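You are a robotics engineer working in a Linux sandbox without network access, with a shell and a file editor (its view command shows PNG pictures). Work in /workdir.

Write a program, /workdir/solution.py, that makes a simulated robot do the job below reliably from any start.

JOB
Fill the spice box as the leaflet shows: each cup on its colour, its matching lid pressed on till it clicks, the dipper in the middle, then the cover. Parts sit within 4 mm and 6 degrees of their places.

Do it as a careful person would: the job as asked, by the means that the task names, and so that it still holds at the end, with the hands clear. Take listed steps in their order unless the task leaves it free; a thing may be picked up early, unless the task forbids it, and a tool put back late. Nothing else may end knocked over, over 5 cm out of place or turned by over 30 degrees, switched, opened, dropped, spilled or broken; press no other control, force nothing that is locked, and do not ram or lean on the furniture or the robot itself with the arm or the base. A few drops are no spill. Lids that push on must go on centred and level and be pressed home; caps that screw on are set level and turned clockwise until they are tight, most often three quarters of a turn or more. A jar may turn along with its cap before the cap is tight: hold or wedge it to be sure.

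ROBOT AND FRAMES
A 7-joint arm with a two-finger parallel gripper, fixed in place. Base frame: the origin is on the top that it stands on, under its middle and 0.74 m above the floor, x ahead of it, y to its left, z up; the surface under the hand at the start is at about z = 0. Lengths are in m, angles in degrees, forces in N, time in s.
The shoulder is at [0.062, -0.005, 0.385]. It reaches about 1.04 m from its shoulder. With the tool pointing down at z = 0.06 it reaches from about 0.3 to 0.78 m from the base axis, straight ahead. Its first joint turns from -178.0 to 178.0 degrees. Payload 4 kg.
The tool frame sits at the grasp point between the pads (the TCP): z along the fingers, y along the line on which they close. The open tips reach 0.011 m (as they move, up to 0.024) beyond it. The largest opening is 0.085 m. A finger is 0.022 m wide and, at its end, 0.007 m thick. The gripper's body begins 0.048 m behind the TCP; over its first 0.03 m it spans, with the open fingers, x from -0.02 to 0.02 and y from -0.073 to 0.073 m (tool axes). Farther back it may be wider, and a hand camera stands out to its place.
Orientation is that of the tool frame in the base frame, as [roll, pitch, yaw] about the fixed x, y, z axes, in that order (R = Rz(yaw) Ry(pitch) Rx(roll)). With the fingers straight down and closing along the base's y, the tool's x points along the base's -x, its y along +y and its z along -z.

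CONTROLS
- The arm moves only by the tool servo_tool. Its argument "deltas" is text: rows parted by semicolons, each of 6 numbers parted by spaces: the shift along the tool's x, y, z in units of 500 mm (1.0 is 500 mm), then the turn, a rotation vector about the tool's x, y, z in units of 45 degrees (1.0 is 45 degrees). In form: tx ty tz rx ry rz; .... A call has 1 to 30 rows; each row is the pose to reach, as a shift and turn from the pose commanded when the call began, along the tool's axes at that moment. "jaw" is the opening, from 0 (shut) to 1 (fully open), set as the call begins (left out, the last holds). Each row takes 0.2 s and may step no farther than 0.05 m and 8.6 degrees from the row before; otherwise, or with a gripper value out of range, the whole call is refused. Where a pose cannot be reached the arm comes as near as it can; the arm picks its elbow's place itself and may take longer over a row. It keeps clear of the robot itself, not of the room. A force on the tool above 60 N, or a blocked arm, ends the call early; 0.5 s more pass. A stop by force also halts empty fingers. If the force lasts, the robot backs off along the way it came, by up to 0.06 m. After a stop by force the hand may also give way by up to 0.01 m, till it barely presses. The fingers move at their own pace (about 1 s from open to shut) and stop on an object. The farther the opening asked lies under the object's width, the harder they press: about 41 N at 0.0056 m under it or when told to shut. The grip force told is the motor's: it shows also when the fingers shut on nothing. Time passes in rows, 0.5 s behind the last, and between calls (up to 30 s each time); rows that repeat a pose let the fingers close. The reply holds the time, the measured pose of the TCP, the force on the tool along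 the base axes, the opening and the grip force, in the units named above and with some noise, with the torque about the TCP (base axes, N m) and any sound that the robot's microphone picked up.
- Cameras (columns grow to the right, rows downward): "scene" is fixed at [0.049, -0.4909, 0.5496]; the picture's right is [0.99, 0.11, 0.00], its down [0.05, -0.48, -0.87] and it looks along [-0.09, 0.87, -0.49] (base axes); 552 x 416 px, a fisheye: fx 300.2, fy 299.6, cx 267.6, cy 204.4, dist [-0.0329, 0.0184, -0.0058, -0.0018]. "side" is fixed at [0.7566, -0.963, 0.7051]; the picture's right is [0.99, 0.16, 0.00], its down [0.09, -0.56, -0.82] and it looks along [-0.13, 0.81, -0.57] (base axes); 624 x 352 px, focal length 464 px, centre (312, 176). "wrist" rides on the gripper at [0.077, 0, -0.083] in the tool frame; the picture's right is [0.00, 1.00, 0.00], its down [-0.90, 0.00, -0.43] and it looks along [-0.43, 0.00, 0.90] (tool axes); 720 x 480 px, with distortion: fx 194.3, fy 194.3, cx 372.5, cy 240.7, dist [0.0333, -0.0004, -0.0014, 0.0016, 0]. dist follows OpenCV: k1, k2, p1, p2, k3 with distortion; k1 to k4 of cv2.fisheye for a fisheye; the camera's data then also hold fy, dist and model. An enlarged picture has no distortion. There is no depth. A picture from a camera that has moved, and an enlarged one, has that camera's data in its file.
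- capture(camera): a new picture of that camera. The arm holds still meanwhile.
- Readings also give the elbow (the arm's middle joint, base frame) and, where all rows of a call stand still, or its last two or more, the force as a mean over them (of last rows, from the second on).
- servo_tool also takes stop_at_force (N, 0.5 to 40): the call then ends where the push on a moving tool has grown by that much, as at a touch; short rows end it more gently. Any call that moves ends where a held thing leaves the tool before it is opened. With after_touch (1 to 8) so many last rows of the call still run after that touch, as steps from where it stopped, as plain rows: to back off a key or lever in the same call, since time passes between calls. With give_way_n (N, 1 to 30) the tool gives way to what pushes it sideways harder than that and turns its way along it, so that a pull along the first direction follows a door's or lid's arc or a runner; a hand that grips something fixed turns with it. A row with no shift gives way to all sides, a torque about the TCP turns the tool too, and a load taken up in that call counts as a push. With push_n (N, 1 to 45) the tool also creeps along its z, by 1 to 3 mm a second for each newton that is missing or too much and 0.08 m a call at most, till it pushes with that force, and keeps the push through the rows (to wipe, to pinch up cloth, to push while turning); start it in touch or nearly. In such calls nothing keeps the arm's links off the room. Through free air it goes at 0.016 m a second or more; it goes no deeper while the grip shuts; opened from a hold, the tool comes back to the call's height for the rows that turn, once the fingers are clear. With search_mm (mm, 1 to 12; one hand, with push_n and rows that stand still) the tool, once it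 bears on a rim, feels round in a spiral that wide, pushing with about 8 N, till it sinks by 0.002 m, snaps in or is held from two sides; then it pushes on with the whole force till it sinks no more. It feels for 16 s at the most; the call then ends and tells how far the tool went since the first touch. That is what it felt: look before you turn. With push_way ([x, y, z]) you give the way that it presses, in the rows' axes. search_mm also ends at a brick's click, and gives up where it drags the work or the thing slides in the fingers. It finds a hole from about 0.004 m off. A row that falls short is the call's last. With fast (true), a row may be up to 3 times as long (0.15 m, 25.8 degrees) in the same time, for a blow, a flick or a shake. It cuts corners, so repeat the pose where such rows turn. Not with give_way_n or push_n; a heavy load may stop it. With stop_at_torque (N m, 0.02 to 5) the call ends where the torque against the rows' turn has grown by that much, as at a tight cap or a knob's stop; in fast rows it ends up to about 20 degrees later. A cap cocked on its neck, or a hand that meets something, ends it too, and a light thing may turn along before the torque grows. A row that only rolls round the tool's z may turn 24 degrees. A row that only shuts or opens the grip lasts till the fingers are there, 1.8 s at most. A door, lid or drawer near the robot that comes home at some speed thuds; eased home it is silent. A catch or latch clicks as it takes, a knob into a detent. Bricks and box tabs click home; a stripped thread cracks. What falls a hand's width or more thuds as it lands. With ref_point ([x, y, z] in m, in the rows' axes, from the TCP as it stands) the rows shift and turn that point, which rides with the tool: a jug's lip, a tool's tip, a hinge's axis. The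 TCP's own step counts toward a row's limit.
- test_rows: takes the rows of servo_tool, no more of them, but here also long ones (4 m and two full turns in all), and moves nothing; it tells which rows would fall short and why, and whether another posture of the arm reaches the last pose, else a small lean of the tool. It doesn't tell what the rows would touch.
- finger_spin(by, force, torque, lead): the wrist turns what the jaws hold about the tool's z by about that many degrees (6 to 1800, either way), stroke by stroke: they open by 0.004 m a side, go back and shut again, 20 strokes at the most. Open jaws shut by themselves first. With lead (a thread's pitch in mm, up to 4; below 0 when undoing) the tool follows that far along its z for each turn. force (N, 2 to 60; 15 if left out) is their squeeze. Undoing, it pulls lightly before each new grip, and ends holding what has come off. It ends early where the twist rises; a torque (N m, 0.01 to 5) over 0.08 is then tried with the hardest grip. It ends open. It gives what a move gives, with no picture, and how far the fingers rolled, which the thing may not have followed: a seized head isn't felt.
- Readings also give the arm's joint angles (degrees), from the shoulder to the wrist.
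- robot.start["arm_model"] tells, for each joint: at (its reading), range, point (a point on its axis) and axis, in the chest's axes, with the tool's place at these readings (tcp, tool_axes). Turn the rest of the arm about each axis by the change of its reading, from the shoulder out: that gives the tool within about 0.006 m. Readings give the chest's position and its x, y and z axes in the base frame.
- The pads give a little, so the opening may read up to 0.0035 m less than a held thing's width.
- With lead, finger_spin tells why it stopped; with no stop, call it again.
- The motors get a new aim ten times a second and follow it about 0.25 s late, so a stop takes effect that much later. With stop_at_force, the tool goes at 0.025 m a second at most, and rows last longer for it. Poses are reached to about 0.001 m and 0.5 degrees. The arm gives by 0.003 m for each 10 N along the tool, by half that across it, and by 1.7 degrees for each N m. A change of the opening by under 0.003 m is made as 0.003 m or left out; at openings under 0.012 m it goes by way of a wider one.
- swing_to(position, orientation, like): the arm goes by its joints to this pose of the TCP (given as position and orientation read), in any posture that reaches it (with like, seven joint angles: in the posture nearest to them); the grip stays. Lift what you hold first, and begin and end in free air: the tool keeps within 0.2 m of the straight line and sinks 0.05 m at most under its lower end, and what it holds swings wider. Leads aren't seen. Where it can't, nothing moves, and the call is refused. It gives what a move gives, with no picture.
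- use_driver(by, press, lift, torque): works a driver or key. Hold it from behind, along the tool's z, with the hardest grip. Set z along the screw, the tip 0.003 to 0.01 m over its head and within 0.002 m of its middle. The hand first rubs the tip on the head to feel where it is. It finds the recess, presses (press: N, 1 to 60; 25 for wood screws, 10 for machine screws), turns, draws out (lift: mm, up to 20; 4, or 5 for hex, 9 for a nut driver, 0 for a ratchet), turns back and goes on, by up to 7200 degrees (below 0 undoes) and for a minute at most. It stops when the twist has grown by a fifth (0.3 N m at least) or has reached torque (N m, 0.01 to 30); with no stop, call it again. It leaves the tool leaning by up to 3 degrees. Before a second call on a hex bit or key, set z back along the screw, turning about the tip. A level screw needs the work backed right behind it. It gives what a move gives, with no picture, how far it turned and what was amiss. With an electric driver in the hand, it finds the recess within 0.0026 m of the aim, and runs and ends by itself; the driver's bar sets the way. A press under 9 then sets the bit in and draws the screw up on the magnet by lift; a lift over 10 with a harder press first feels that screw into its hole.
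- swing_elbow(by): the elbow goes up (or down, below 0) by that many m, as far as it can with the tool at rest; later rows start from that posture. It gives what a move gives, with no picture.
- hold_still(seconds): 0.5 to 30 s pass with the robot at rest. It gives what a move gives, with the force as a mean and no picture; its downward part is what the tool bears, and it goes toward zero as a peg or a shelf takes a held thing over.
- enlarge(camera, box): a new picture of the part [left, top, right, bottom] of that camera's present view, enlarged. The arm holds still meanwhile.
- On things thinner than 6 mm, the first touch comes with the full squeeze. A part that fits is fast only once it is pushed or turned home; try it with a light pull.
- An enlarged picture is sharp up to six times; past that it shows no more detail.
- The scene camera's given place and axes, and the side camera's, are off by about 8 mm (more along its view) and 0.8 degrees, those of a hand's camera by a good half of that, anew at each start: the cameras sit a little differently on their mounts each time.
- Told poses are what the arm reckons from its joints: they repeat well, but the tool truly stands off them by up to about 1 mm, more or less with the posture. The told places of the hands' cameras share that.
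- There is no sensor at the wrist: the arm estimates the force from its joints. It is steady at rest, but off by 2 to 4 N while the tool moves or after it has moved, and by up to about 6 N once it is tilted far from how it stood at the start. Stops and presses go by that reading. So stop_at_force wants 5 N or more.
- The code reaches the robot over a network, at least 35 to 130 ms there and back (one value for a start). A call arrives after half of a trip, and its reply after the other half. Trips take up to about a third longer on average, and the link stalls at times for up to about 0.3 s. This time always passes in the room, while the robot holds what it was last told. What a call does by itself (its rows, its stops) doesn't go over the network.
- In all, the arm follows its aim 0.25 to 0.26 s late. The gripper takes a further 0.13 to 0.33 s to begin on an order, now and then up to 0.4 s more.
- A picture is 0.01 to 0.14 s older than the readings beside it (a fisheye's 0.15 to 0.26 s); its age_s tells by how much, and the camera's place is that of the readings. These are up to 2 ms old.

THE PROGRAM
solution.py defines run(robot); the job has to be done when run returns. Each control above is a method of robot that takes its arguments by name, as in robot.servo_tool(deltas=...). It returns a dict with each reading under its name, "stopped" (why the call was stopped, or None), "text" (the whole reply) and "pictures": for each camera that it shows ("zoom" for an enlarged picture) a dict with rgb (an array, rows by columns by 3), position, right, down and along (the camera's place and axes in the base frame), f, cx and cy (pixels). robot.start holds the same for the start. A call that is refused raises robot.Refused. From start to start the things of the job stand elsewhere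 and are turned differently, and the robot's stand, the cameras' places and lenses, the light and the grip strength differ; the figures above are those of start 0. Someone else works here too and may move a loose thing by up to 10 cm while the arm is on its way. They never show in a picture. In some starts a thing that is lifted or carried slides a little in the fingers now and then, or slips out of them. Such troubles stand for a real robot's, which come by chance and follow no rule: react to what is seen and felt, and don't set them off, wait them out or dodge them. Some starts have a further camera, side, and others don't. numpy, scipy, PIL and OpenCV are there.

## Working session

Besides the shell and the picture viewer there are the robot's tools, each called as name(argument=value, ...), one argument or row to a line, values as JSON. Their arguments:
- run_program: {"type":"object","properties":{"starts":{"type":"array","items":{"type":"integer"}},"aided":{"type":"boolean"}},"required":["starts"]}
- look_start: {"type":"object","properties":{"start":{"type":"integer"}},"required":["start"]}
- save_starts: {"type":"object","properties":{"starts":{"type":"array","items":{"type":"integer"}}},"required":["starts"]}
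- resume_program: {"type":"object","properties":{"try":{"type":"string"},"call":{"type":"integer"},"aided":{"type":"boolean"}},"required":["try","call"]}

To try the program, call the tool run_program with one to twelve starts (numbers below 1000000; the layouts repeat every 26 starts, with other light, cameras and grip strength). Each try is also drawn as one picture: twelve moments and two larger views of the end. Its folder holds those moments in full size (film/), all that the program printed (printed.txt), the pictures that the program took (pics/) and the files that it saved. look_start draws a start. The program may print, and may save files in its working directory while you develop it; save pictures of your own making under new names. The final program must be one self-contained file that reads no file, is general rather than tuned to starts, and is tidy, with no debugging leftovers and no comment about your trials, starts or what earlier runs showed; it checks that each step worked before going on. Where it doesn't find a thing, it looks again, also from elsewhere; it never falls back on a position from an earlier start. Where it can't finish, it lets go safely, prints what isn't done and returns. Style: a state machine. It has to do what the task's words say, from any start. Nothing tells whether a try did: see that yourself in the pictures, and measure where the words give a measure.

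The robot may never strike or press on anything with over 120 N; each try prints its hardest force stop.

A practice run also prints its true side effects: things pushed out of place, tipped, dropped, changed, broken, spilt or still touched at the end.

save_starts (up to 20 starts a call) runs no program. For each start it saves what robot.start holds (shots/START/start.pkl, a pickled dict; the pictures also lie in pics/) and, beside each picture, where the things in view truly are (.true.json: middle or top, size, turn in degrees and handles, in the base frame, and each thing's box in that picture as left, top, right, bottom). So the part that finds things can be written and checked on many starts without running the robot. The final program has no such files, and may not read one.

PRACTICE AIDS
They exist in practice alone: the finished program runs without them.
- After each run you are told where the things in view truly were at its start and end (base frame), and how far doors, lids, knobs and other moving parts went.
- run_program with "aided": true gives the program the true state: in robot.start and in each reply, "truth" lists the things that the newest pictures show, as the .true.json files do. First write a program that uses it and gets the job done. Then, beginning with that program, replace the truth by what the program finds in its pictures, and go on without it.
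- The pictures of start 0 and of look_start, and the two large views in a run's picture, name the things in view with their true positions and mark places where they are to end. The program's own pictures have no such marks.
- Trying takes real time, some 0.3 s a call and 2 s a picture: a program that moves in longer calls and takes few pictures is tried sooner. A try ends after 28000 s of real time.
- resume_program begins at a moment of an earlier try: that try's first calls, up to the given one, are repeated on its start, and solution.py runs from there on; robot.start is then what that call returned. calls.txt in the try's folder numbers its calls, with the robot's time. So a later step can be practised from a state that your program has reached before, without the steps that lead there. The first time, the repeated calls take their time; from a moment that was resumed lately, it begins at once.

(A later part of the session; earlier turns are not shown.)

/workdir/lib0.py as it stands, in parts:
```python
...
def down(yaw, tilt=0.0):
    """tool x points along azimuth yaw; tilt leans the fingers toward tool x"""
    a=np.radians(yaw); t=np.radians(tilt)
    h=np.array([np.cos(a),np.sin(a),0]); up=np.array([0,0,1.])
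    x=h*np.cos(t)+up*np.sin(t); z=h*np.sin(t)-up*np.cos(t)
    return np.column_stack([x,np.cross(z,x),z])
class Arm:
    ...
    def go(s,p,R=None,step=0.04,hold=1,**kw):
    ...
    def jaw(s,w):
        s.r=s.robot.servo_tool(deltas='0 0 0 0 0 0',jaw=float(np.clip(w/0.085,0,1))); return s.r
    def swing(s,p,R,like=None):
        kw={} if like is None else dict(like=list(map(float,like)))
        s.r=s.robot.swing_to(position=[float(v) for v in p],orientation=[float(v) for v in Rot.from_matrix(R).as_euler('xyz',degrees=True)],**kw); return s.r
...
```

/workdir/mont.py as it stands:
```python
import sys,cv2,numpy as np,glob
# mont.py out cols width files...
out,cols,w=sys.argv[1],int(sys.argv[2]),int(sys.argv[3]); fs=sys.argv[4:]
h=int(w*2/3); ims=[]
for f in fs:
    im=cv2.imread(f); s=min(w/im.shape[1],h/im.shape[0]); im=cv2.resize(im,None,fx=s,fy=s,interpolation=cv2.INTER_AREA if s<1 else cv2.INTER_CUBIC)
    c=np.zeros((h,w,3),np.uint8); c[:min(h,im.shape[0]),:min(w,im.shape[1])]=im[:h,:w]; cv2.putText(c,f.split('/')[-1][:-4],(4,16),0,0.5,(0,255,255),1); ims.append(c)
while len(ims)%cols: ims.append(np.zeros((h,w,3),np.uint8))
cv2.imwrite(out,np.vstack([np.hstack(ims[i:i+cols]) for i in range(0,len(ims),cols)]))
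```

View /workdir/v/a.png

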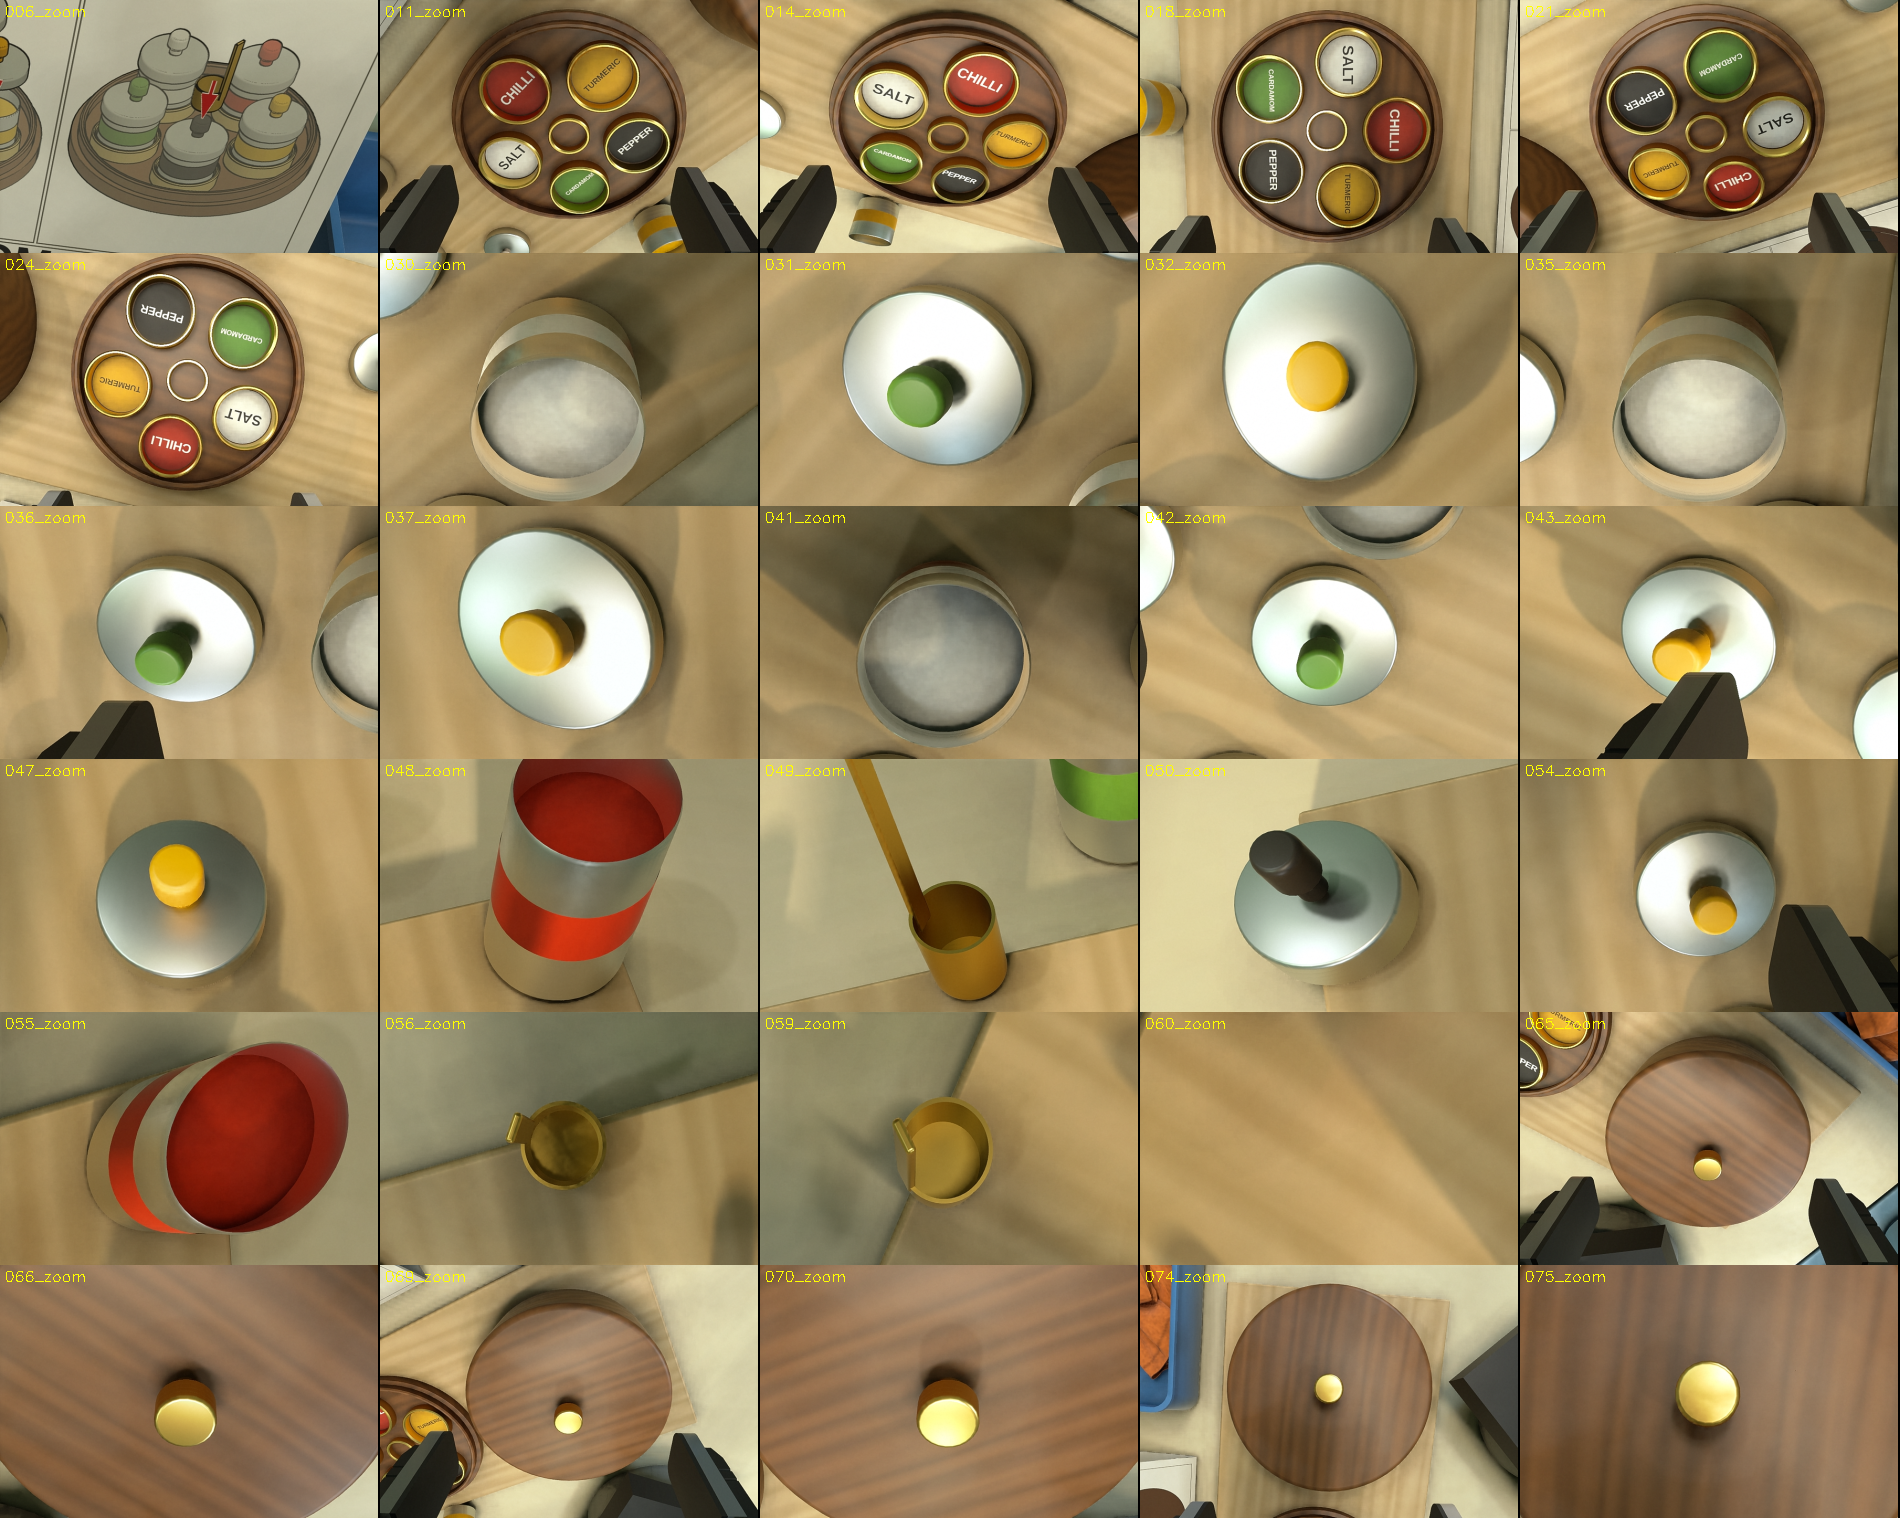

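View /workdir/v/b.png

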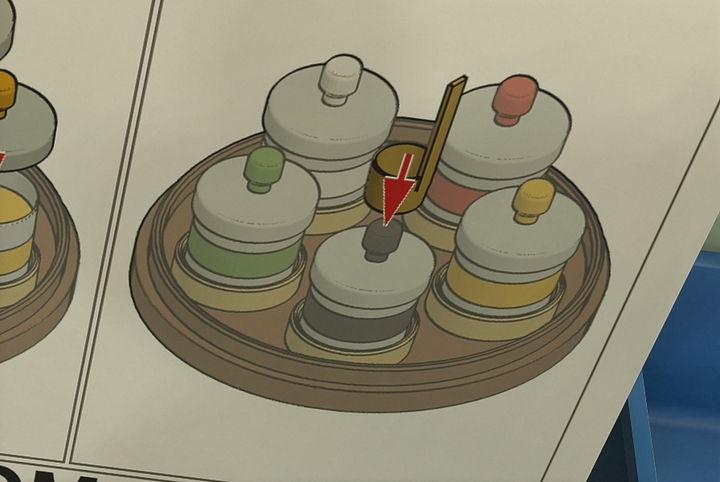

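```bash
cd /workdir; cat > geo0.py <<'E'
import numpy as np, cv2, pickle, json
from scipy.spatial.transform import Rotation as Rot
from scipy.optimize import least_squares
from scipy.ndimage import map_coordinates
class Shot:
    def __init__(s,pic):
        s.pic=pic; s.rgb=pic['rgb']; s.p=np.array(pic['position']); 
        M=np.column_stack([pic['right'],pic['down'],pic['along']]); u,_,v=np.linalg.svd(M); s.R=u@v
        s.f=pic['f']; s.c=np.array([pic['cx'],pic['cy']]); s.img=cv2.GaussianBlur(s.rgb.astype(np.float32),(0,0),1.0)
    def cam(s,m): return s.p+s.R@m[:3], s.R@Rot.from_rotvec(m[3:]).as_matrix()
    def proj(s,P,m):
        p,R=s.cam(m); q=(P-p)@R
        return q[...,:2]/q[...,2:]*s.f+s.c
    def sample(s,uv):
        return cv2.remap(s.img,uv[...,0].astype(np.float32),uv[...,1].astype(np.float32),cv2.INTER_LINEAR,borderMode=cv2.BORDER_REPLICATE)
def rect(sh,m,c,z,half,res):
    g=np.arange(-half,half,res); X,Y=np.meshgrid(c[0]+g,c[1]-g); P=np.dstack([X,Y,np.full_like(X,z)])
    return sh.sample(sh.proj(P,m))
E
cat > m1.py <<'E'
from geo0 import *
log=pickle.load(open('runs/006_start4/log.pkl','rb'))
S=[Shot(r['pictures']['zoom']) for r in log if isinstance(r['what'],str) and r['what']=='spice box']
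c=np.array([0.406,-0.022]); m=np.zeros(6); z=0.025
res=0.0003; half=0.12
# planar tracks of label corners
for it in range(3):
    R=[cv2.cvtColor(rect(s,m,c,z,half,res),cv2.COLOR_RGB2GRAY) for s in S]
    obs=[]
    ref=2
    for k in range(5):
      a=np.radians(-135+18+72*k)
      for off in(-0.009,0.009):
        q=0.064*np.array([np.cos(a),np.sin(a)])+off*np.array([np.cos(np.radians(-135)),np.sin(np.radians(-135))])
        u=int((q[0]+half)/res); v=int((half-q[1])/res); h=28; L=45 if it==0 else 6
        T=R[ref][v-h:v+h+1,u-h:u+h+1]
        for i,im in enumerate(R):
            cc=cv2.matchTemplate(im[v-h-L:v+h+L+1,u-h-L:u+h+L+1],T,cv2.TM_CCOEFF_NORMED)
            y,x=np.unravel_index(cc.argmax(),cc.shape)
            if cc.max()<0.75 or min(x,y)==0 or max(x,y)==2*L: continue
            dx=(cc[y,x-1]-cc[y,x+1])/(2*(cc[y,x-1]-2*cc[y,x]+cc[y,x+1])); dy=(cc[y-1,x]-cc[y+1,x])/(2*(cc[y-1,x]-2*cc[y,x]+cc[y+1,x]))
            P=np.array([c[0]-half+(u+x-L+dx)*res,c[1]+half-(v+y-L+dy)*res,z])
            obs.append((i,2*k+(off>0),S[i].proj(P,m),P))
    P0=np.array([np.mean([o[3][:2] for o in obs if o[1]==j],0) for j in range(10)])
    def f(x): return np.concatenate([S[i].proj(np.r_[x[7+2*j:9+2*j],x[6]],x[:6])-uv for i,j,uv,_ in obs])
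    r=least_squares(f,np.r_[m,z,P0.ravel()],loss='soft_l1',x_scale=0.001); m=r.x[:6]; z=r.x[6]
    print(len(obs),np.sqrt(np.mean(r.fun**2)),m[:3]*1000,np.degrees(m[3:]),z)
np.save('m4.npy',m)
ims=[rect(s,m,c,0.036,half,res) for s in S]; ims.append(np.mean(ims,0))
cv2.imwrite('v/a.png',cv2.resize(np.vstack([np.hstack(ims[:3]),np.hstack(ims[3:])]),None,fx=.75,fy=.75)[...,::-1])
E
python3 m1.py
```

```text
50 0.16826362022241806 [ 3.43582935 -3.43560549  6.99676169] [-0.06173676 -0.24870201 -0.1253806 ] 0.024502544127344518
50 0.1540816467428976 [ 3.58276128 -3.42427379  7.17657322] [-0.05413147 -0.27781308 -0.12787997] 0.0244096352167923
50 0.15726970136365914 [ 3.57443711 -3.42524631  7.20443478] [-0.05394493 -0.27633849 -0.12584443] 0.024402601084726534[ WARN:0@1.766] global loadsave.cpp:1063 imwrite_ Unsupported depth image for selected encoder is fallbacked to CV_8U.
```

View /workdir/v/a.png

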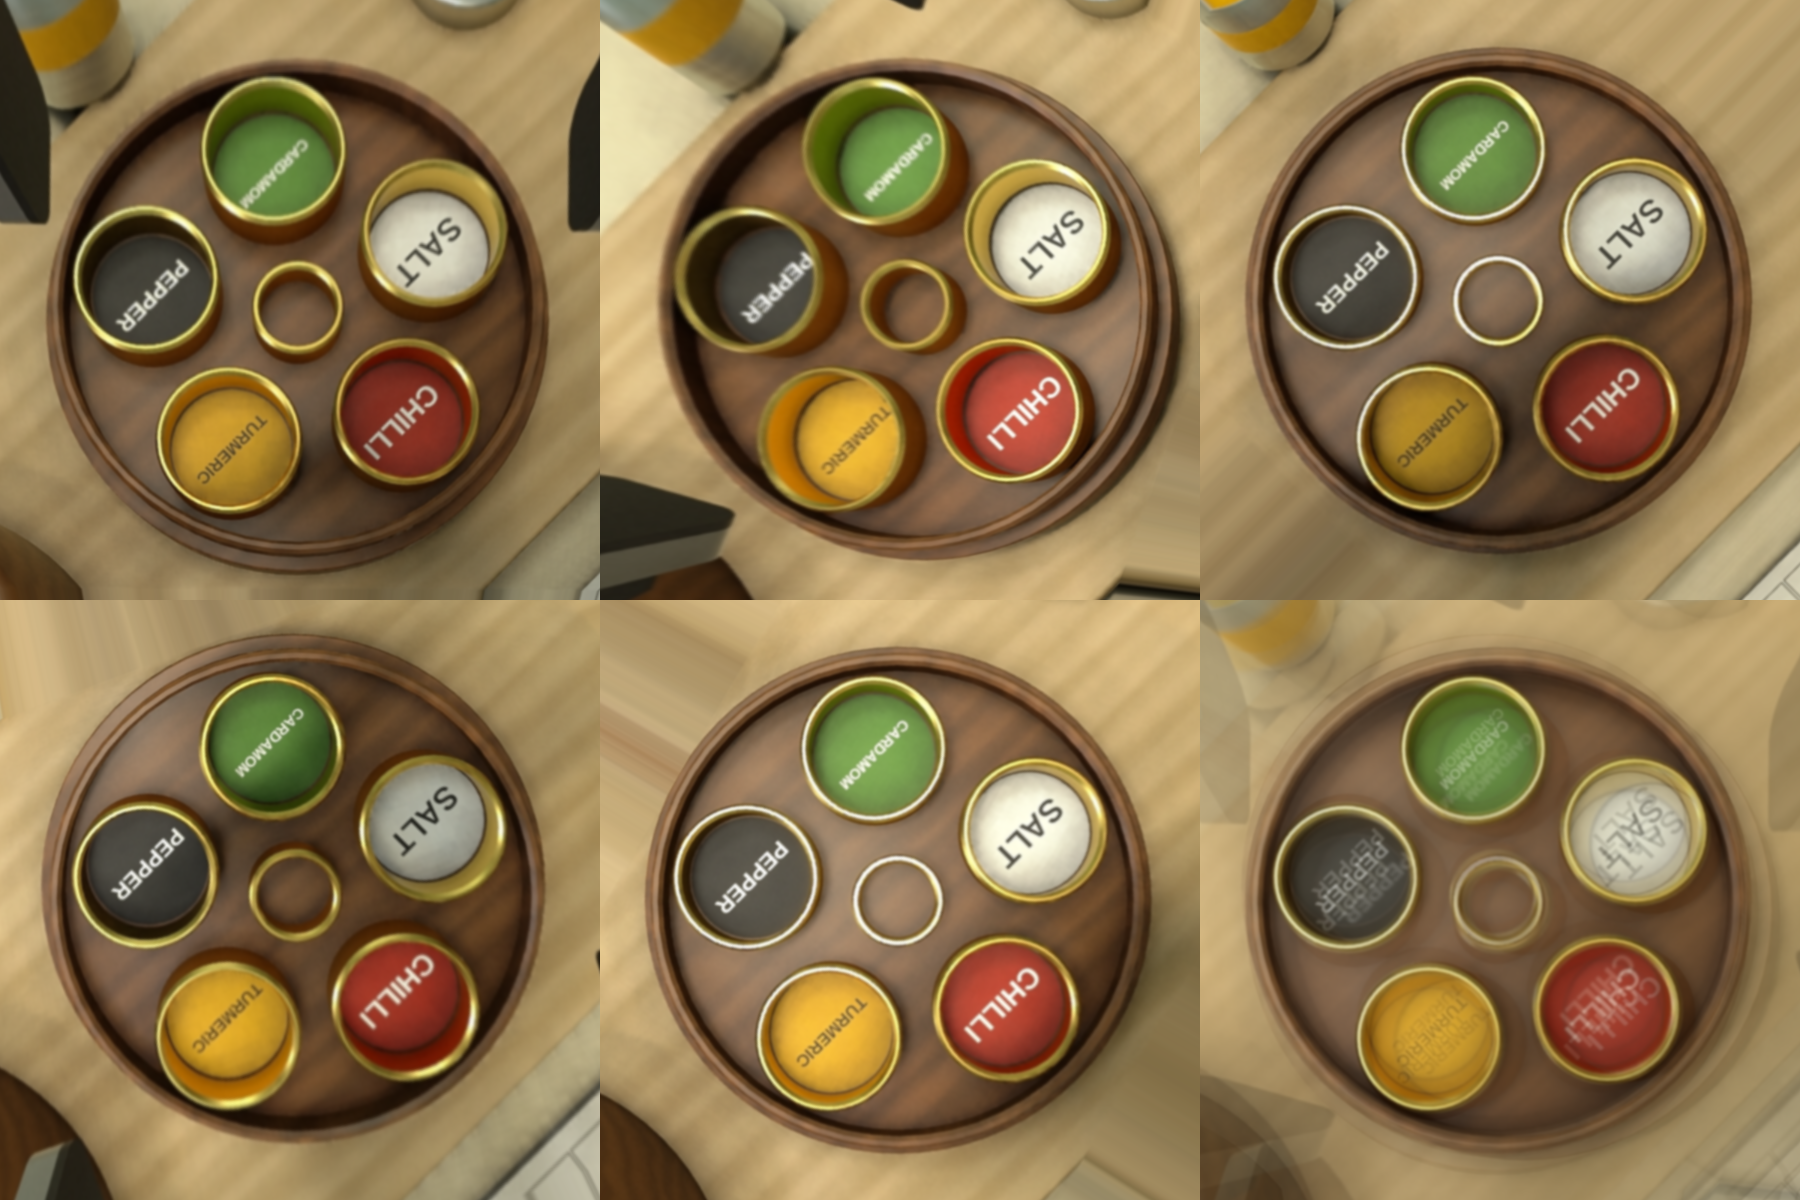

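```bash
cd /workdir; cat > m2.py <<'E'
from geo0 import *
import sys
log=pickle.load(open('runs/006_start4/log.pkl','rb')); m=np.load('m4.npy')
def shots(n): return [Shot(r['pictures']['zoom']) for r in log if isinstance(r['what'],str) and r['what']==n]
th=np.linspace(0,2*np.pi,90,endpoint=False); U=np.c_[np.cos(th),np.sin(th),0*th]
def scan(S,c,z0,rr,hh,side):
    # mean radial colour gradient for every (r,h)
    out=np.zeros((len(hh),len(rr)))
    for s in S:
        p,_=s.cam(m)
        for i,h in enumerate(hh):
            C=np.r_[c,z0+h]; P=C+rr[:,None,None]*U[None]
            uv=s.proj(P,m); t=s.proj(P+1e-4*np.c_[-U[:,1],U[:,0],0*th],m)-uv; n=t[...,::-1]*[1,-1]; n/=np.linalg.norm(n,axis=-1,keepdims=True)
            g=np.linalg.norm(s.sample(uv+n)-s.sample(uv-n),axis=-1)
            d=(p-P); face=(d*U).sum(-1)/np.linalg.norm(d,axis=-1)
            w=(face>0.05) if side else np.ones_like(face)
            out[i]+=(np.sqrt(g)*w).sum(1)/np.maximum(w.sum(1),15)
    return out/len(S)
from scipy.ndimage import maximum_filter
from scipy.optimize import minimize
def peaks(name,S,c,z0,rr,hh,side,n=6):
    o=scan(S,c,z0,rr,hh,side); mx=(o==maximum_filter(o,7)); I=np.argwhere(mx); I=I[np.argsort(-o[mx])][:n]
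    print(name,'side' if side else 'all',[(round(rr[j]*1000,1),round(hh[i]*1000,1),round(o[i,j],1)) for i,j in I])
    return rr[I[0][1]],hh[I[0][0]]
def centre(S,c,z0,r,h):
    f=lambda x:-scan(S,np.array(c)+x[:2]/1000,z0,np.array([r+x[2]/1000]),np.array([h+x[3]/1000]),False)[0,0]
    x=minimize(f,np.zeros(4),method='Nelder-Mead',options=dict(initial_simplex=np.vstack([np.zeros(4),0.4*np.eye(4)]),xatol=0.02,fatol=0.005)).x
    print('   centre',np.array(c)+x[:2]/1000,r*1000+x[2],h*1000+x[3]); return np.array(c)+x[:2]/1000
np.set_printoptions(legacy='1.25',precision=4)
a=np.arange
for name,c,rg in [('salt cup',[0.649,0.115],(0.02,0.027,0.045)),('chilli cup',[0.804,0.216],(0.02,0.027,0.045)),('yellow knobbed lid',[0.647,0.223],(0.003,0.030,0.028)),('green knobbed lid',[0.586,0.161],(0.003,0.030,0.028)),('brass dipper',[0.714,0.333],(0.010,0.016,0.03)),('spice box cover',[0.227,-0.204],(0.1,0.11,0.09)),('spice box',[0.406,-0.022],(0.09,0.11,0.026))]:
    S=shots(name); rr=a(rg[0],rg[1],0.0002); hh=a(-0.002,rg[2],0.0004)
    r,h=peaks(name,S,c,0.012,rr,hh,False,1); c=centre(S,c,0.012,r,h)
    peaks(name,S,c,0.012,rr,hh,False); peaks(name,S,c,0.012,rr,hh,True)
    if name=='spice box':
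        peaks('mid',S,c,0.012,a(0.012,0.02,0.0001),a(0.01,0.026,0.0003),False)
        for k in range(5):
            an=np.radians(-135+18+72*k); q=c+0.0635*np.array([np.cos(an),np.sin(an)])
            q=centre(S,q,0.012,0.029,0.024); print(np.hypot(*(q-c)),np.degrees(np.arctan2(*(q-c)[::-1]))+135)
            peaks('seat',S,q,0.012,a(0.022,0.032,0.0001),a(0.01,0.026,0.0003),False,4)
    if name=='spice box cover':
        S=[Shot(r['pictures']['zoom']) for r in log[-6:][1::2]]
        for sd in (False,True): peaks('knob',S,c,0.012,a(0.004,0.016,0.0002),a(0.07,0.102,0.0004),sd)
E
python3 m2.py
```

```text
salt cup all [(25.0, 31.6, 4.1)]
   centre [0.6486 0.1156] 24.912468810697685 31.67492551741258
salt cup all [(25.0, 31.6, 4.5), (23.6, 33.6, 4.0), (22.4, 35.2, 3.9), (24.0, 43.6, 3.9), (23.2, 42.0, 3.8), (20.8, 37.2, 3.6)]
salt cup side [(23.4, 42.4, 4.8), (24.6, 16.4, 4.2), (24.4, 28.8, 3.7), (26.0, 20.0, 3.6), (21.8, 9.6, 3.5), (22.4, -2.0, 3.2)]
chilli cup all [(25.6, 41.2, 2.5)]
   centre [0.8025 0.2154] 24.302618498435706 41.4442398844123
chilli cup all [(24.4, 41.6, 4.0), (25.2, 27.6, 2.8), (25.4, 14.8, 2.7), (25.0, 1.2, 2.4), (23.8, 31.6, 2.1), (20.6, 35.6, 1.8)]
chilli cup side [(24.2, 41.2, 5.3), (25.2, 27.6, 4.4), (25.4, 14.8, 4.2), (25.0, 1.2, 3.8), (21.6, -2.0, 2.1), (21.6, 11.6, 2.1)]
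yellow knobbed lid all [(26.6, 7.6, 5.1)]
   centre [0.6461 0.2225] 26.334188305666167 8.495778491895923
yellow knobbed lid all [(26.4, 8.4, 6.1), (7.8, 23.2, 5.7), (8.0, 16.4, 4.8), (8.2, 8.0, 3.6), (27.6, 0.0, 3.5), (7.0, 3.2, 3.3)]
yellow knobbed lid side [(26.4, 8.8, 6.0), (8.0, 16.4, 4.2), (8.2, 24.4, 4.0), (6.4, 24.4, 3.2), (7.0, 6.0, 3.1), (5.0, -2.0, 3.0)]
green knobbed lid all [(26.2, 9.6, 7.6)]
   centre [0.5852 0.161 ] 26.334359379555657 8.262156176553749
green knobbed lid all [(26.4, 8.4, 8.6), (7.8, 23.6, 6.1), (7.0, 24.8, 5.9), (6.8, 5.2, 4.7), (8.2, 16.4, 4.5), (29.4, 3.2, 3.6)]
green knobbed lid side [(26.4, 8.4, 10.4), (6.6, 4.8, 6.2), (8.0, 16.0, 5.9), (6.6, 24.4, 5.3), (8.0, 26.4, 5.2), (27.6, 0.0, 4.8)]
brass dipper all [(13.6, 16.0, 3.6)]
   centre [0.7136 0.3325] 13.412027571901445 16.60527785935702
brass dipper all [(13.4, 16.8, 4.6), (14.4, 16.8, 3.3), (14.4, 1.2, 3.2), (11.8, -2.0, 3.1), (14.2, 4.0, 2.9), (13.2, 0.0, 2.9)]
brass dipper side [(13.6, 17.6, 3.4), (11.6, -2.0, 3.3), (14.8, 17.6, 3.0), (14.0, 21.2, 2.8), (13.2, 0.0, 2.7), (12.0, 16.4, 2.4)]
spice box cover all [(106.0, 70.4, 6.8)]
   centre [ 0.2261 -0.2037] 106.62467585581209 68.8401886745885
spice box cover all [(106.6, 68.8, 7.8), (103.0, 73.2, 5.1), (108.8, 76.8, 2.2), (107.4, 4.4, 2.2), (109.8, 87.6, 2.2), (107.0, 0.8, 2.2)]
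spice box cover side [(106.8, -0.8, 3.2), (107.0, 1.2, 3.2), (102.2, 72.0, 3.0), (103.0, 76.4, 3.0), (102.6, 74.4, 3.0), (105.6, 87.2, 2.9)]
knob all [(12.4, 98.4, 8.4), (13.8, 85.2, 4.8), (4.0, 85.6, 3.5), (5.8, 72.4, 3.3), (8.2, 91.6, 3.2), (12.6, 70.0, 3.2)]
knob side [(12.8, 98.8, 6.6), (4.0, 85.6, 5.4), (6.0, 88.4, 5.3), (8.2, 91.6, 5.0), (13.8, 85.2, 3.9), (5.0, 70.8, 3.0)]
spice box all [(97.4, 23.2, 6.0)]
   centre [ 0.4063 -0.0222] 97.84599928023037 22.3222279194076
spice box all [(97.8, 22.4, 6.3), (101.2, 13.6, 5.3), (96.8, 12.8, 5.3), (96.8, 19.2, 5.3), (94.2, 21.2, 5.3), (98.6, 8.4, 5.1)]
spice box side [(97.4, 20.8, 3.4), (97.6, 25.6, 3.1), (96.4, 23.6, 3.0), (95.6, 0.0, 3.0), (96.0, 2.0, 3.0), (95.4, -2.0, 3.0)]
mid all [(17.1, 20.8, 9.8), (15.5, 19.3, 7.3), (15.3, 24.7, 6.6), (18.7, 20.8, 6.5), (15.9, 13.9, 6.5)]
   centre [ 0.3776 -0.0782] 27.98630841850969 23.849291491194546
0.0629237393405568 17.776384116411094
seat all [(28.0, 23.8, 9.5), (29.0, 22.0, 9.0), (27.6, 10.0, 6.4), (25.9, 12.1, 6.2)]
   centre [ 0.4498 -0.0656] 27.796111582761 23.97625155887282
0.06135895651558572 90.02860832592518
seat all [(27.8, 24.1, 8.7), (28.3, 20.5, 7.7), (26.9, 21.1, 7.5), (29.0, 22.0, 7.5)]
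   centre [0.4609 0.0072] 28.31181196650688 20.918933764186413
0.06202216845809151 163.30869925636037
seat all [(28.3, 21.1, 8.0), (27.5, 23.5, 7.8), (25.3, 12.4, 6.8), (24.0, 12.4, 6.7)]
   centre [0.3959 0.0391] 27.85046933438794 24.323243515102376
0.06223577056810521 234.63142870483986
seat all [(27.8, 24.4, 10.5), (29.1, 23.5, 8.4), (27.7, 10.0, 6.6), (30.4, 18.1, 6.5)]
   centre [ 0.344  -0.0128] 28.609892774633803 23.648457221612563
0.06309460727879143 306.3874161976987
seat all [(28.6, 23.8, 11.7), (27.1, 23.8, 11.4), (28.2, 20.2, 9.8), (27.7, 25.6, 9.8)]
```

```bash
cd /workdir; cat > solution.py <<'E'
import sys; sys.path.insert(0,'/workdir')
from lib0 import *
def run(robot):
    A=Arm(robot); T={t['name']:np.array(t['centre']) for t in robot.start['truth']}
    log=[]
    def say(tag):
        r=A.r; extra=[l for l in r['text'].split('\n') if l.split(':')[0] not in('clock','position','orientation','force','torque','opening','grasp_force','joint angles','elbow','chest position','chest axes',"joints allow a turn about the tool's z of")]
        print(tag,r['clock'],r['position'],r['orientation'],'F',r['force'],'T',r['torque'],r['opening'],r['grasp_force'],extra)
    def shot(*names):
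        z=robot.enlarge(camera='wrist',box=[250,190,495,390]); log.append(z)
        print('   ',[(t['name'],t['centre'],t['tilt']) for t in z['truth'] if t['name'] in names])
    A.swing([0.5,0.05,0.25],down(20),like=[0,30,0,85,0,65,0])
    seat=lambda a:np.array([0.4063,-0.0222])+0.062*np.array([np.cos(np.radians(a-135)),np.sin(np.radians(a-135))])
    def cup(name,c,a,yaw,off=(0,0)):
        A.go([*c,0.12],down(yaw),jaw=0.85); A.go([*c,0.052]); A.go([*c,0.052]); say('at'); A.jaw(0.043); say('grip'); 
        A.go([*c,0.11]); say('lift'); shot(name)
        s=seat(a)+off; A.go([*s,0.11],down(a-135+90 if a<200 else a-135-90)); A.go([*s,0.082]); A.go([*s,0.082]); say('over'); shot(name)
        A.go([*s,0.058],step=0.002,hold=0,stop_at_force=8); say('down'); shot(name)
        A.jaw(0.062); say('open'); A.go([*A.p[:2],0.12]); shot(name)
    cup('salt cup',[0.6486,0.1156],162,45)
    c=[0.48,0.142]; s=seat(162)
    A.go([*c,0.12],down(45),jaw=0.45); A.go([*c,0.0485]); A.go([*c,0.0485]); say('at'); A.jaw(0.008); say('grip')
    A.go([*c,0.13]); say('lift'); shot('white knobbed lid')
    A.go([*s,0.13]); A.go([*s,0.11]); A.go([*s,0.11]); shot('white knobbed lid')
    for z in np.arange(0.105,0.084,-0.001):
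        A.go([*s,z],hold=2); say('z %.3f'%z)
        if A.r['force'][2]>45: break
    shot('white knobbed lid','salt cup','spice box')
    A.go([*s,0.097]); say('up'); A.jaw(0.04); A.go([*s,0.13]); shot('white knobbed lid','salt cup','spice box')
    pickle.dump(log,open('log.pkl','wb'))
E
```

```text
(no output)
```

run_program(
  starts=[4],
  aided=true,
)

```text
start 4: the program ran to its end; ended at 62 s after 49 calls; force stops 0; side effects: none; picture: runs/007_start4/film.png
truly, at the start (base frame, m): spice box middle [0.406, -0.022, 0.024], turned -135.0 degrees; chilli cup middle [0.804, 0.216, 0.033], turned -63.0 degrees; turmeric cup middle [0.304, 0.107, 0.027], turned -129.0 degrees; pepper cup middle [0.612, 0.033, 0.033], turned -177.0 degrees; cardamom cup middle [0.813, 0.332, 0.021], turned 171.0 degrees; salt cup middle [0.649, 0.115, 0.033], turned 41.0 degrees; brass dipper middle [0.714, 0.333, 0.042], turned 99.0 degrees; spice box cover middle [0.227, -0.204, 0.062], turned 45.0 degrees; red knobbed lid middle [0.52, 0.226, 0.025], turned 45.0 degrees; yellow knobbed lid middle [0.647, 0.223, 0.025], turned 45.0 degrees; black knobbed lid middle [0.615, 0.376, 0.025], turned -23.0 degrees; green knobbed lid middle [0.586, 0.161, 0.025], turned 45.0 degrees; white knobbed lid middle [0.48, 0.142, 0.025], turned -100.0 degrees; spice box leaflet middle [0.633, -0.175, 0.133], turned -135.0 degrees; pale work board middle [0.437, 0.01, 0.006], turned -135.0 degrees
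truly, at the end (base frame, m): spice box middle [0.406, -0.022, 0.024], turned -135.0 degrees; chilli cup middle [0.804, 0.216, 0.033], turned -63.0 degrees; turmeric cup middle [0.304, 0.107, 0.027], turned -129.0 degrees; pepper cup middle [0.612, 0.033, 0.033], turned -177.0 degrees; cardamom cup middle [0.813, 0.332, 0.021], turned 171.0 degrees; salt cup middle [0.46, 0.007, 0.045], turned 113.0 degrees; brass dipper middle [0.714, 0.333, 0.042], turned 99.0 degrees; spice box cover middle [0.227, -0.204, 0.062], turned 45.0 degrees; red knobbed lid middle [0.52, 0.226, 0.025], turned 45.0 degrees; yellow knobbed lid middle [0.647, 0.223, 0.025], turned 45.0 degrees; black knobbed lid middle [0.615, 0.376, 0.025], turned -23.0 degrees; green knobbed lid middle [0.586, 0.161, 0.025], turned 45.0 degrees; white knobbed lid middle [0.46, 0.007, 0.072], turned -100.0 degrees; pale work board middle [0.437, 0.01, 0.006], turned -135.0 degrees; spice box leaflet middle [0.633, -0.175, 0.133], turned -135.0 degrees
.02, 0.13] 0.016 26.4 ['mean force: [-0.03, 0.14, -0.28]']
z 0.101 43.1 [0.4617, 0.0061, 0.1017] [179.9, -0.1, 45.2] F [0.3, -0.2, 0.0] T [0.08, -0.02, -0.01] 0.016 26.2 ['mean force: [0.24, -0.24, -0.09]']
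z 0.100 44.2 [0.4618, 0.0062, 0.0996] [179.9, -0.1, 45.2] F [1.3, -0.7, 0.5] T [0.15, 0.18, 0.16] 0.016 27.4 ['mean force: [1.19, -0.66, 0.41]']
z 0.099 45.4 [0.4618, 0.0062, 0.0996] [179.9, -0.1, 45.2] F [1.2, -0.8, 0.6] T [0.18, 0.17, 0.16] 0.016 26.0 ['mean force: [1.2, -0.68, 0.56]']
z 0.098 46.7 [0.4615, 0.0053, 0.0972] [179.9, -0.2, 45.2] F [0.7, -0.9, -0.1] T [0.15, 0.1, 0.24] 0.016 26.4 ['mean force: [0.62, -0.84, -0.04]']
z 0.097 47.8 [0.4616, 0.0061, 0.0971] [179.9, -0.1, 45.2] F [0.9, -1.0, -0.3] T [0.07, 0.01, 0.16] 0.016 26.7 ['mean force: [0.86, -1.03, -0.36]']
z 0.096 49.0 [0.4617, 0.0061, 0.0964] [179.9, -0.1, 45.2] F [1.6, 0.1, 0.1] T [0.12, 0.15, 0.1] 0.016 26.7 ['mean force: [1.48, -0.02, 0.15]']
z 0.095 50.1 [0.4612, 0.0061, 0.0963] [179.8, -0.2, 45.2] F [2.4, -0.1, 1.8] T [0.11, 0.06, 0.11] 0.016 26.1 ['mean force: [2.29, -0.05, 1.6]']
z 0.094 51.3 [0.4617, 0.0061, 0.0961] [179.8, -0.2, 45.2] F [0.7, 0.2, 8.7] T [0.12, 0.15, 0.12] 0.016 26.6 ['mean force: [0.48, 0.14, 8.5]']
z 0.093 52.4 [0.4616, 0.0056, 0.0951] [179.7, -0.3, 45.2] F [0.4, -0.1, 14.3] T [0.05, 0.17, 0.08] 0.016 26.3 ['mean force: [0.35, -0.03, 13.95]', 'heard: snap']
z 0.092 53.6 [0.4618, 0.0057, 0.0936] [179.7, -0.2, 45.2] F [-0.9, -0.9, 17.3] T [0.11, 0.01, 0.16] 0.016 25.8 ['mean force: [-0.81, -0.9, 17.0]']
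z 0.091 54.7 [0.462, 0.0057, 0.0935] [179.7, -0.2, 45.2] F [-2.6, -0.9, 25.1] T [0.14, 0.13, 0.17] 0.016 26.8 ['mean force: [-2.39, -1.05, 23.74]']
z 0.090 55.9 [0.4622, 0.0057, 0.0933] [179.6, -0.3, 45.2] F [-2.9, -1.2, 29.5] T [0.09, 0.05, 0.18] 0.016 26.6 ['mean force: [-2.6, -1.27, 30.07]']
z 0.089 57.0 [0.4623, 0.006, 0.0931] [179.4, -0.3, 45.2] F [-3.9, -2.6, 39.2] T [0.06, 0.17, 0.18] 0.016 26.4 ['mean force: [-3.53, -2.89, 38.78]']
z 0.088 58.2 [0.4625, 0.0063, 0.0929] [179.4, -0.4, 45.2] F [-4.1, -2.4, 47.5] T [0.02, 0.14, 0.15] 0.016 26.6 ['mean force: [-4.89, -1.94, 49.62]']
    [('spice box', [0.406, -0.022, 0.024], 0), ('salt cup', [0.463, 0.006, 0.045], 0), ('white knobbed lid', [0.463, 0.006, 0.071], 0)]
up 59.2 [0.4624, 0.0064, 0.0929] [179.3, -0.5, 45.2] F [-1.5, -1.5, 41.3] T [0.04, 0.21, 0.18] 0.0156 26.6 []
    [('spice box', [0.406, -0.022, 0.024], 0), ('salt cup', [0.46, 0.007, 0.045], 0), ('white knobbed lid', [0.46, 0.007, 0.072], 0)]
```

```bash
cd /workdir; head -24 runs/007_start4/printed.txt | cut -c1-330; cd runs/007_start4/pics; python3 /workdir/mont.py /workdir/v/a.png 3 620 *zoom.png
```

```text
at 12.2 [0.6492, 0.1153, 0.0526] [180.0, 0.0, 44.9] F [-0.5, 0.2, -0.7] T [-0.09, -0.08, -0.03] 0.0725 0.0 []
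grip 14.3 [0.6493, 0.1153, 0.0527] [180.0, -0.1, 44.9] F [-0.4, 0.3, -0.6] T [-0.12, -0.06, -0.03] 0.0499 21.7 ['mean force: [-0.39, 0.18, -0.68]']
lift 15.4 [0.6482, 0.1158, 0.1102] [180.0, 0.0, 44.9] F [-0.3, -0.8, -1.1] T [0.19, -0.05, 0.04] 0.0499 20.7 []
    [('salt cup', [0.648, 0.115, 0.09], 0)]
over 20.2 [0.4616, 0.0056, 0.0821] [179.9, -0.1, 116.9] F [1.0, 0.1, -0.5] T [-0.13, 0.28, 0.12] 0.0499 21.4 []
    [('salt cup', [0.462, 0.005, 0.062], 0)]
STOPPED stopped in row 12: the force on the tool changed by as much as was asked; the commanded pose now lies on the row's line, as far along as the tool got
down 23.2 [0.4615, 0.0063, 0.0647] [179.9, -0.1, 116.9] F [0.6, -0.5, 0.5] T [0.04, 0.16, -0.06] 0.0499 21.6 ["stopped in row 12: the force on the tool changed by as much as was asked; the commanded pose now lies on the row's line, as far along as the tool got"]
    [('salt cup', [0.462, 0.006, 0.045], 0)]
open 24.4 [0.4615, 0.0063, 0.0646] [179.9, -0.1, 116.9] F [0.9, -0.7, 0.0] T [0.07, 0.13, -0.05] 0.062 0.0 ['mean force: [0.89, -0.73, 0.09]']
    [('salt cup', [0.462, 0.006, 0.045], 0)]
at 30.5 [0.48, 0.1418, 0.0485] [179.9, -0.1, 45.2] F [-0.1, -0.2, 0.0] T [0.08, -0.06, 0.04] 0.0378 0.0 []
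grip 32.4 [0.48, 0.1418, 0.0484] [179.9, -0.1, 45.2] F [0.0, -0.2, 0.1] T [0.05, -0.03, 0.05] 0.016 26.7 ['mean force: [-0.13, -0.22, 0.07]']
lift 33.8 [0.4802, 0.1414, 0.1306] [179.9, -0.1, 45.2] F [-0.5, -0.5, -0.4] T [0.08, -0.16, -0.07] 0.016 26.8 []
    [('white knobbed lid', [0.48, 0.142, 0.107], 0)]
    [('white knobbed lid', [0.462, 0.006, 0.087], 0)]
z 0.105 38.5 [0.4608, 0.0061, 0.1049] [179.9, -0.1, 45.2] F [0.2, -0.2, -0.1] T [-0.01, 0.0, -0.06] 0.016 26.8 ['mean force: [0.21, -0.39, -0.25]']
z 0.104 39.6 [0.4617, 0.0061, 0.104] [179.9, -0.1, 45.2] F [-0.7, 0.7, 0.0] T [-0.1, -0.04, -0.07] 0.016 26.4 ['mean force: [-0.69, 0.6, -0.13]']
z 0.103 40.8 [0.4615, 0.006, 0.1029] [179.9, -0.1, 45.2] F [-0.5, -0.2, 0.2] T [0.04, -0.16, 0.04] 0.016 25.9 ['mean force: [-0.5, -0.11, 0.03]']
z 0.102 41.9 [0.4615, 0.0052, 0.1017] [179.9, -0.1, 45.2] F [0.0, 0.2, -0.3] T [0.01, -0.02, 0.13] 0.016 26.4 ['mean force: [-0.03, 0.14, -0.28]']
z 0.101 43.1 [0.4617, 0.0061, 0.1017] [179.9, -0.1, 45.2] F [0.3, -0.2, 0.0] T [0.08, -0.02, -0.01] 0.016 26.2 ['mean force: [0.24, -0.24, -0.09]']
z 0.100 44.2 [0.4618, 0.0062, 0.0996] [179.9, -0.1, 45.2] F [1.3, -0.7, 0.5] T [0.15, 0.18, 0.16] 0.016 27.4 ['mean force: [1.19, -0.66, 0.41]']
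z 0.099 45.4 [0.4618, 0.0062, 0.0996] [179.9, -0.1, 45.2] F [1.2, -0.8, 0.6] T [0.18, 0.17, 0.16] 0.016 26.0 ['mean force: [1.2, -0.68, 0.56]']
z 0.098 46.7 [0.4615, 0.0053, 0.0972] [179.9, -0.2, 45.2] F [0.7, -0.9, -0.1] T [0.15, 0.1, 0.24] 0.016 26.4 ['mean force: [0.62, -0.84, -0.04]']
```

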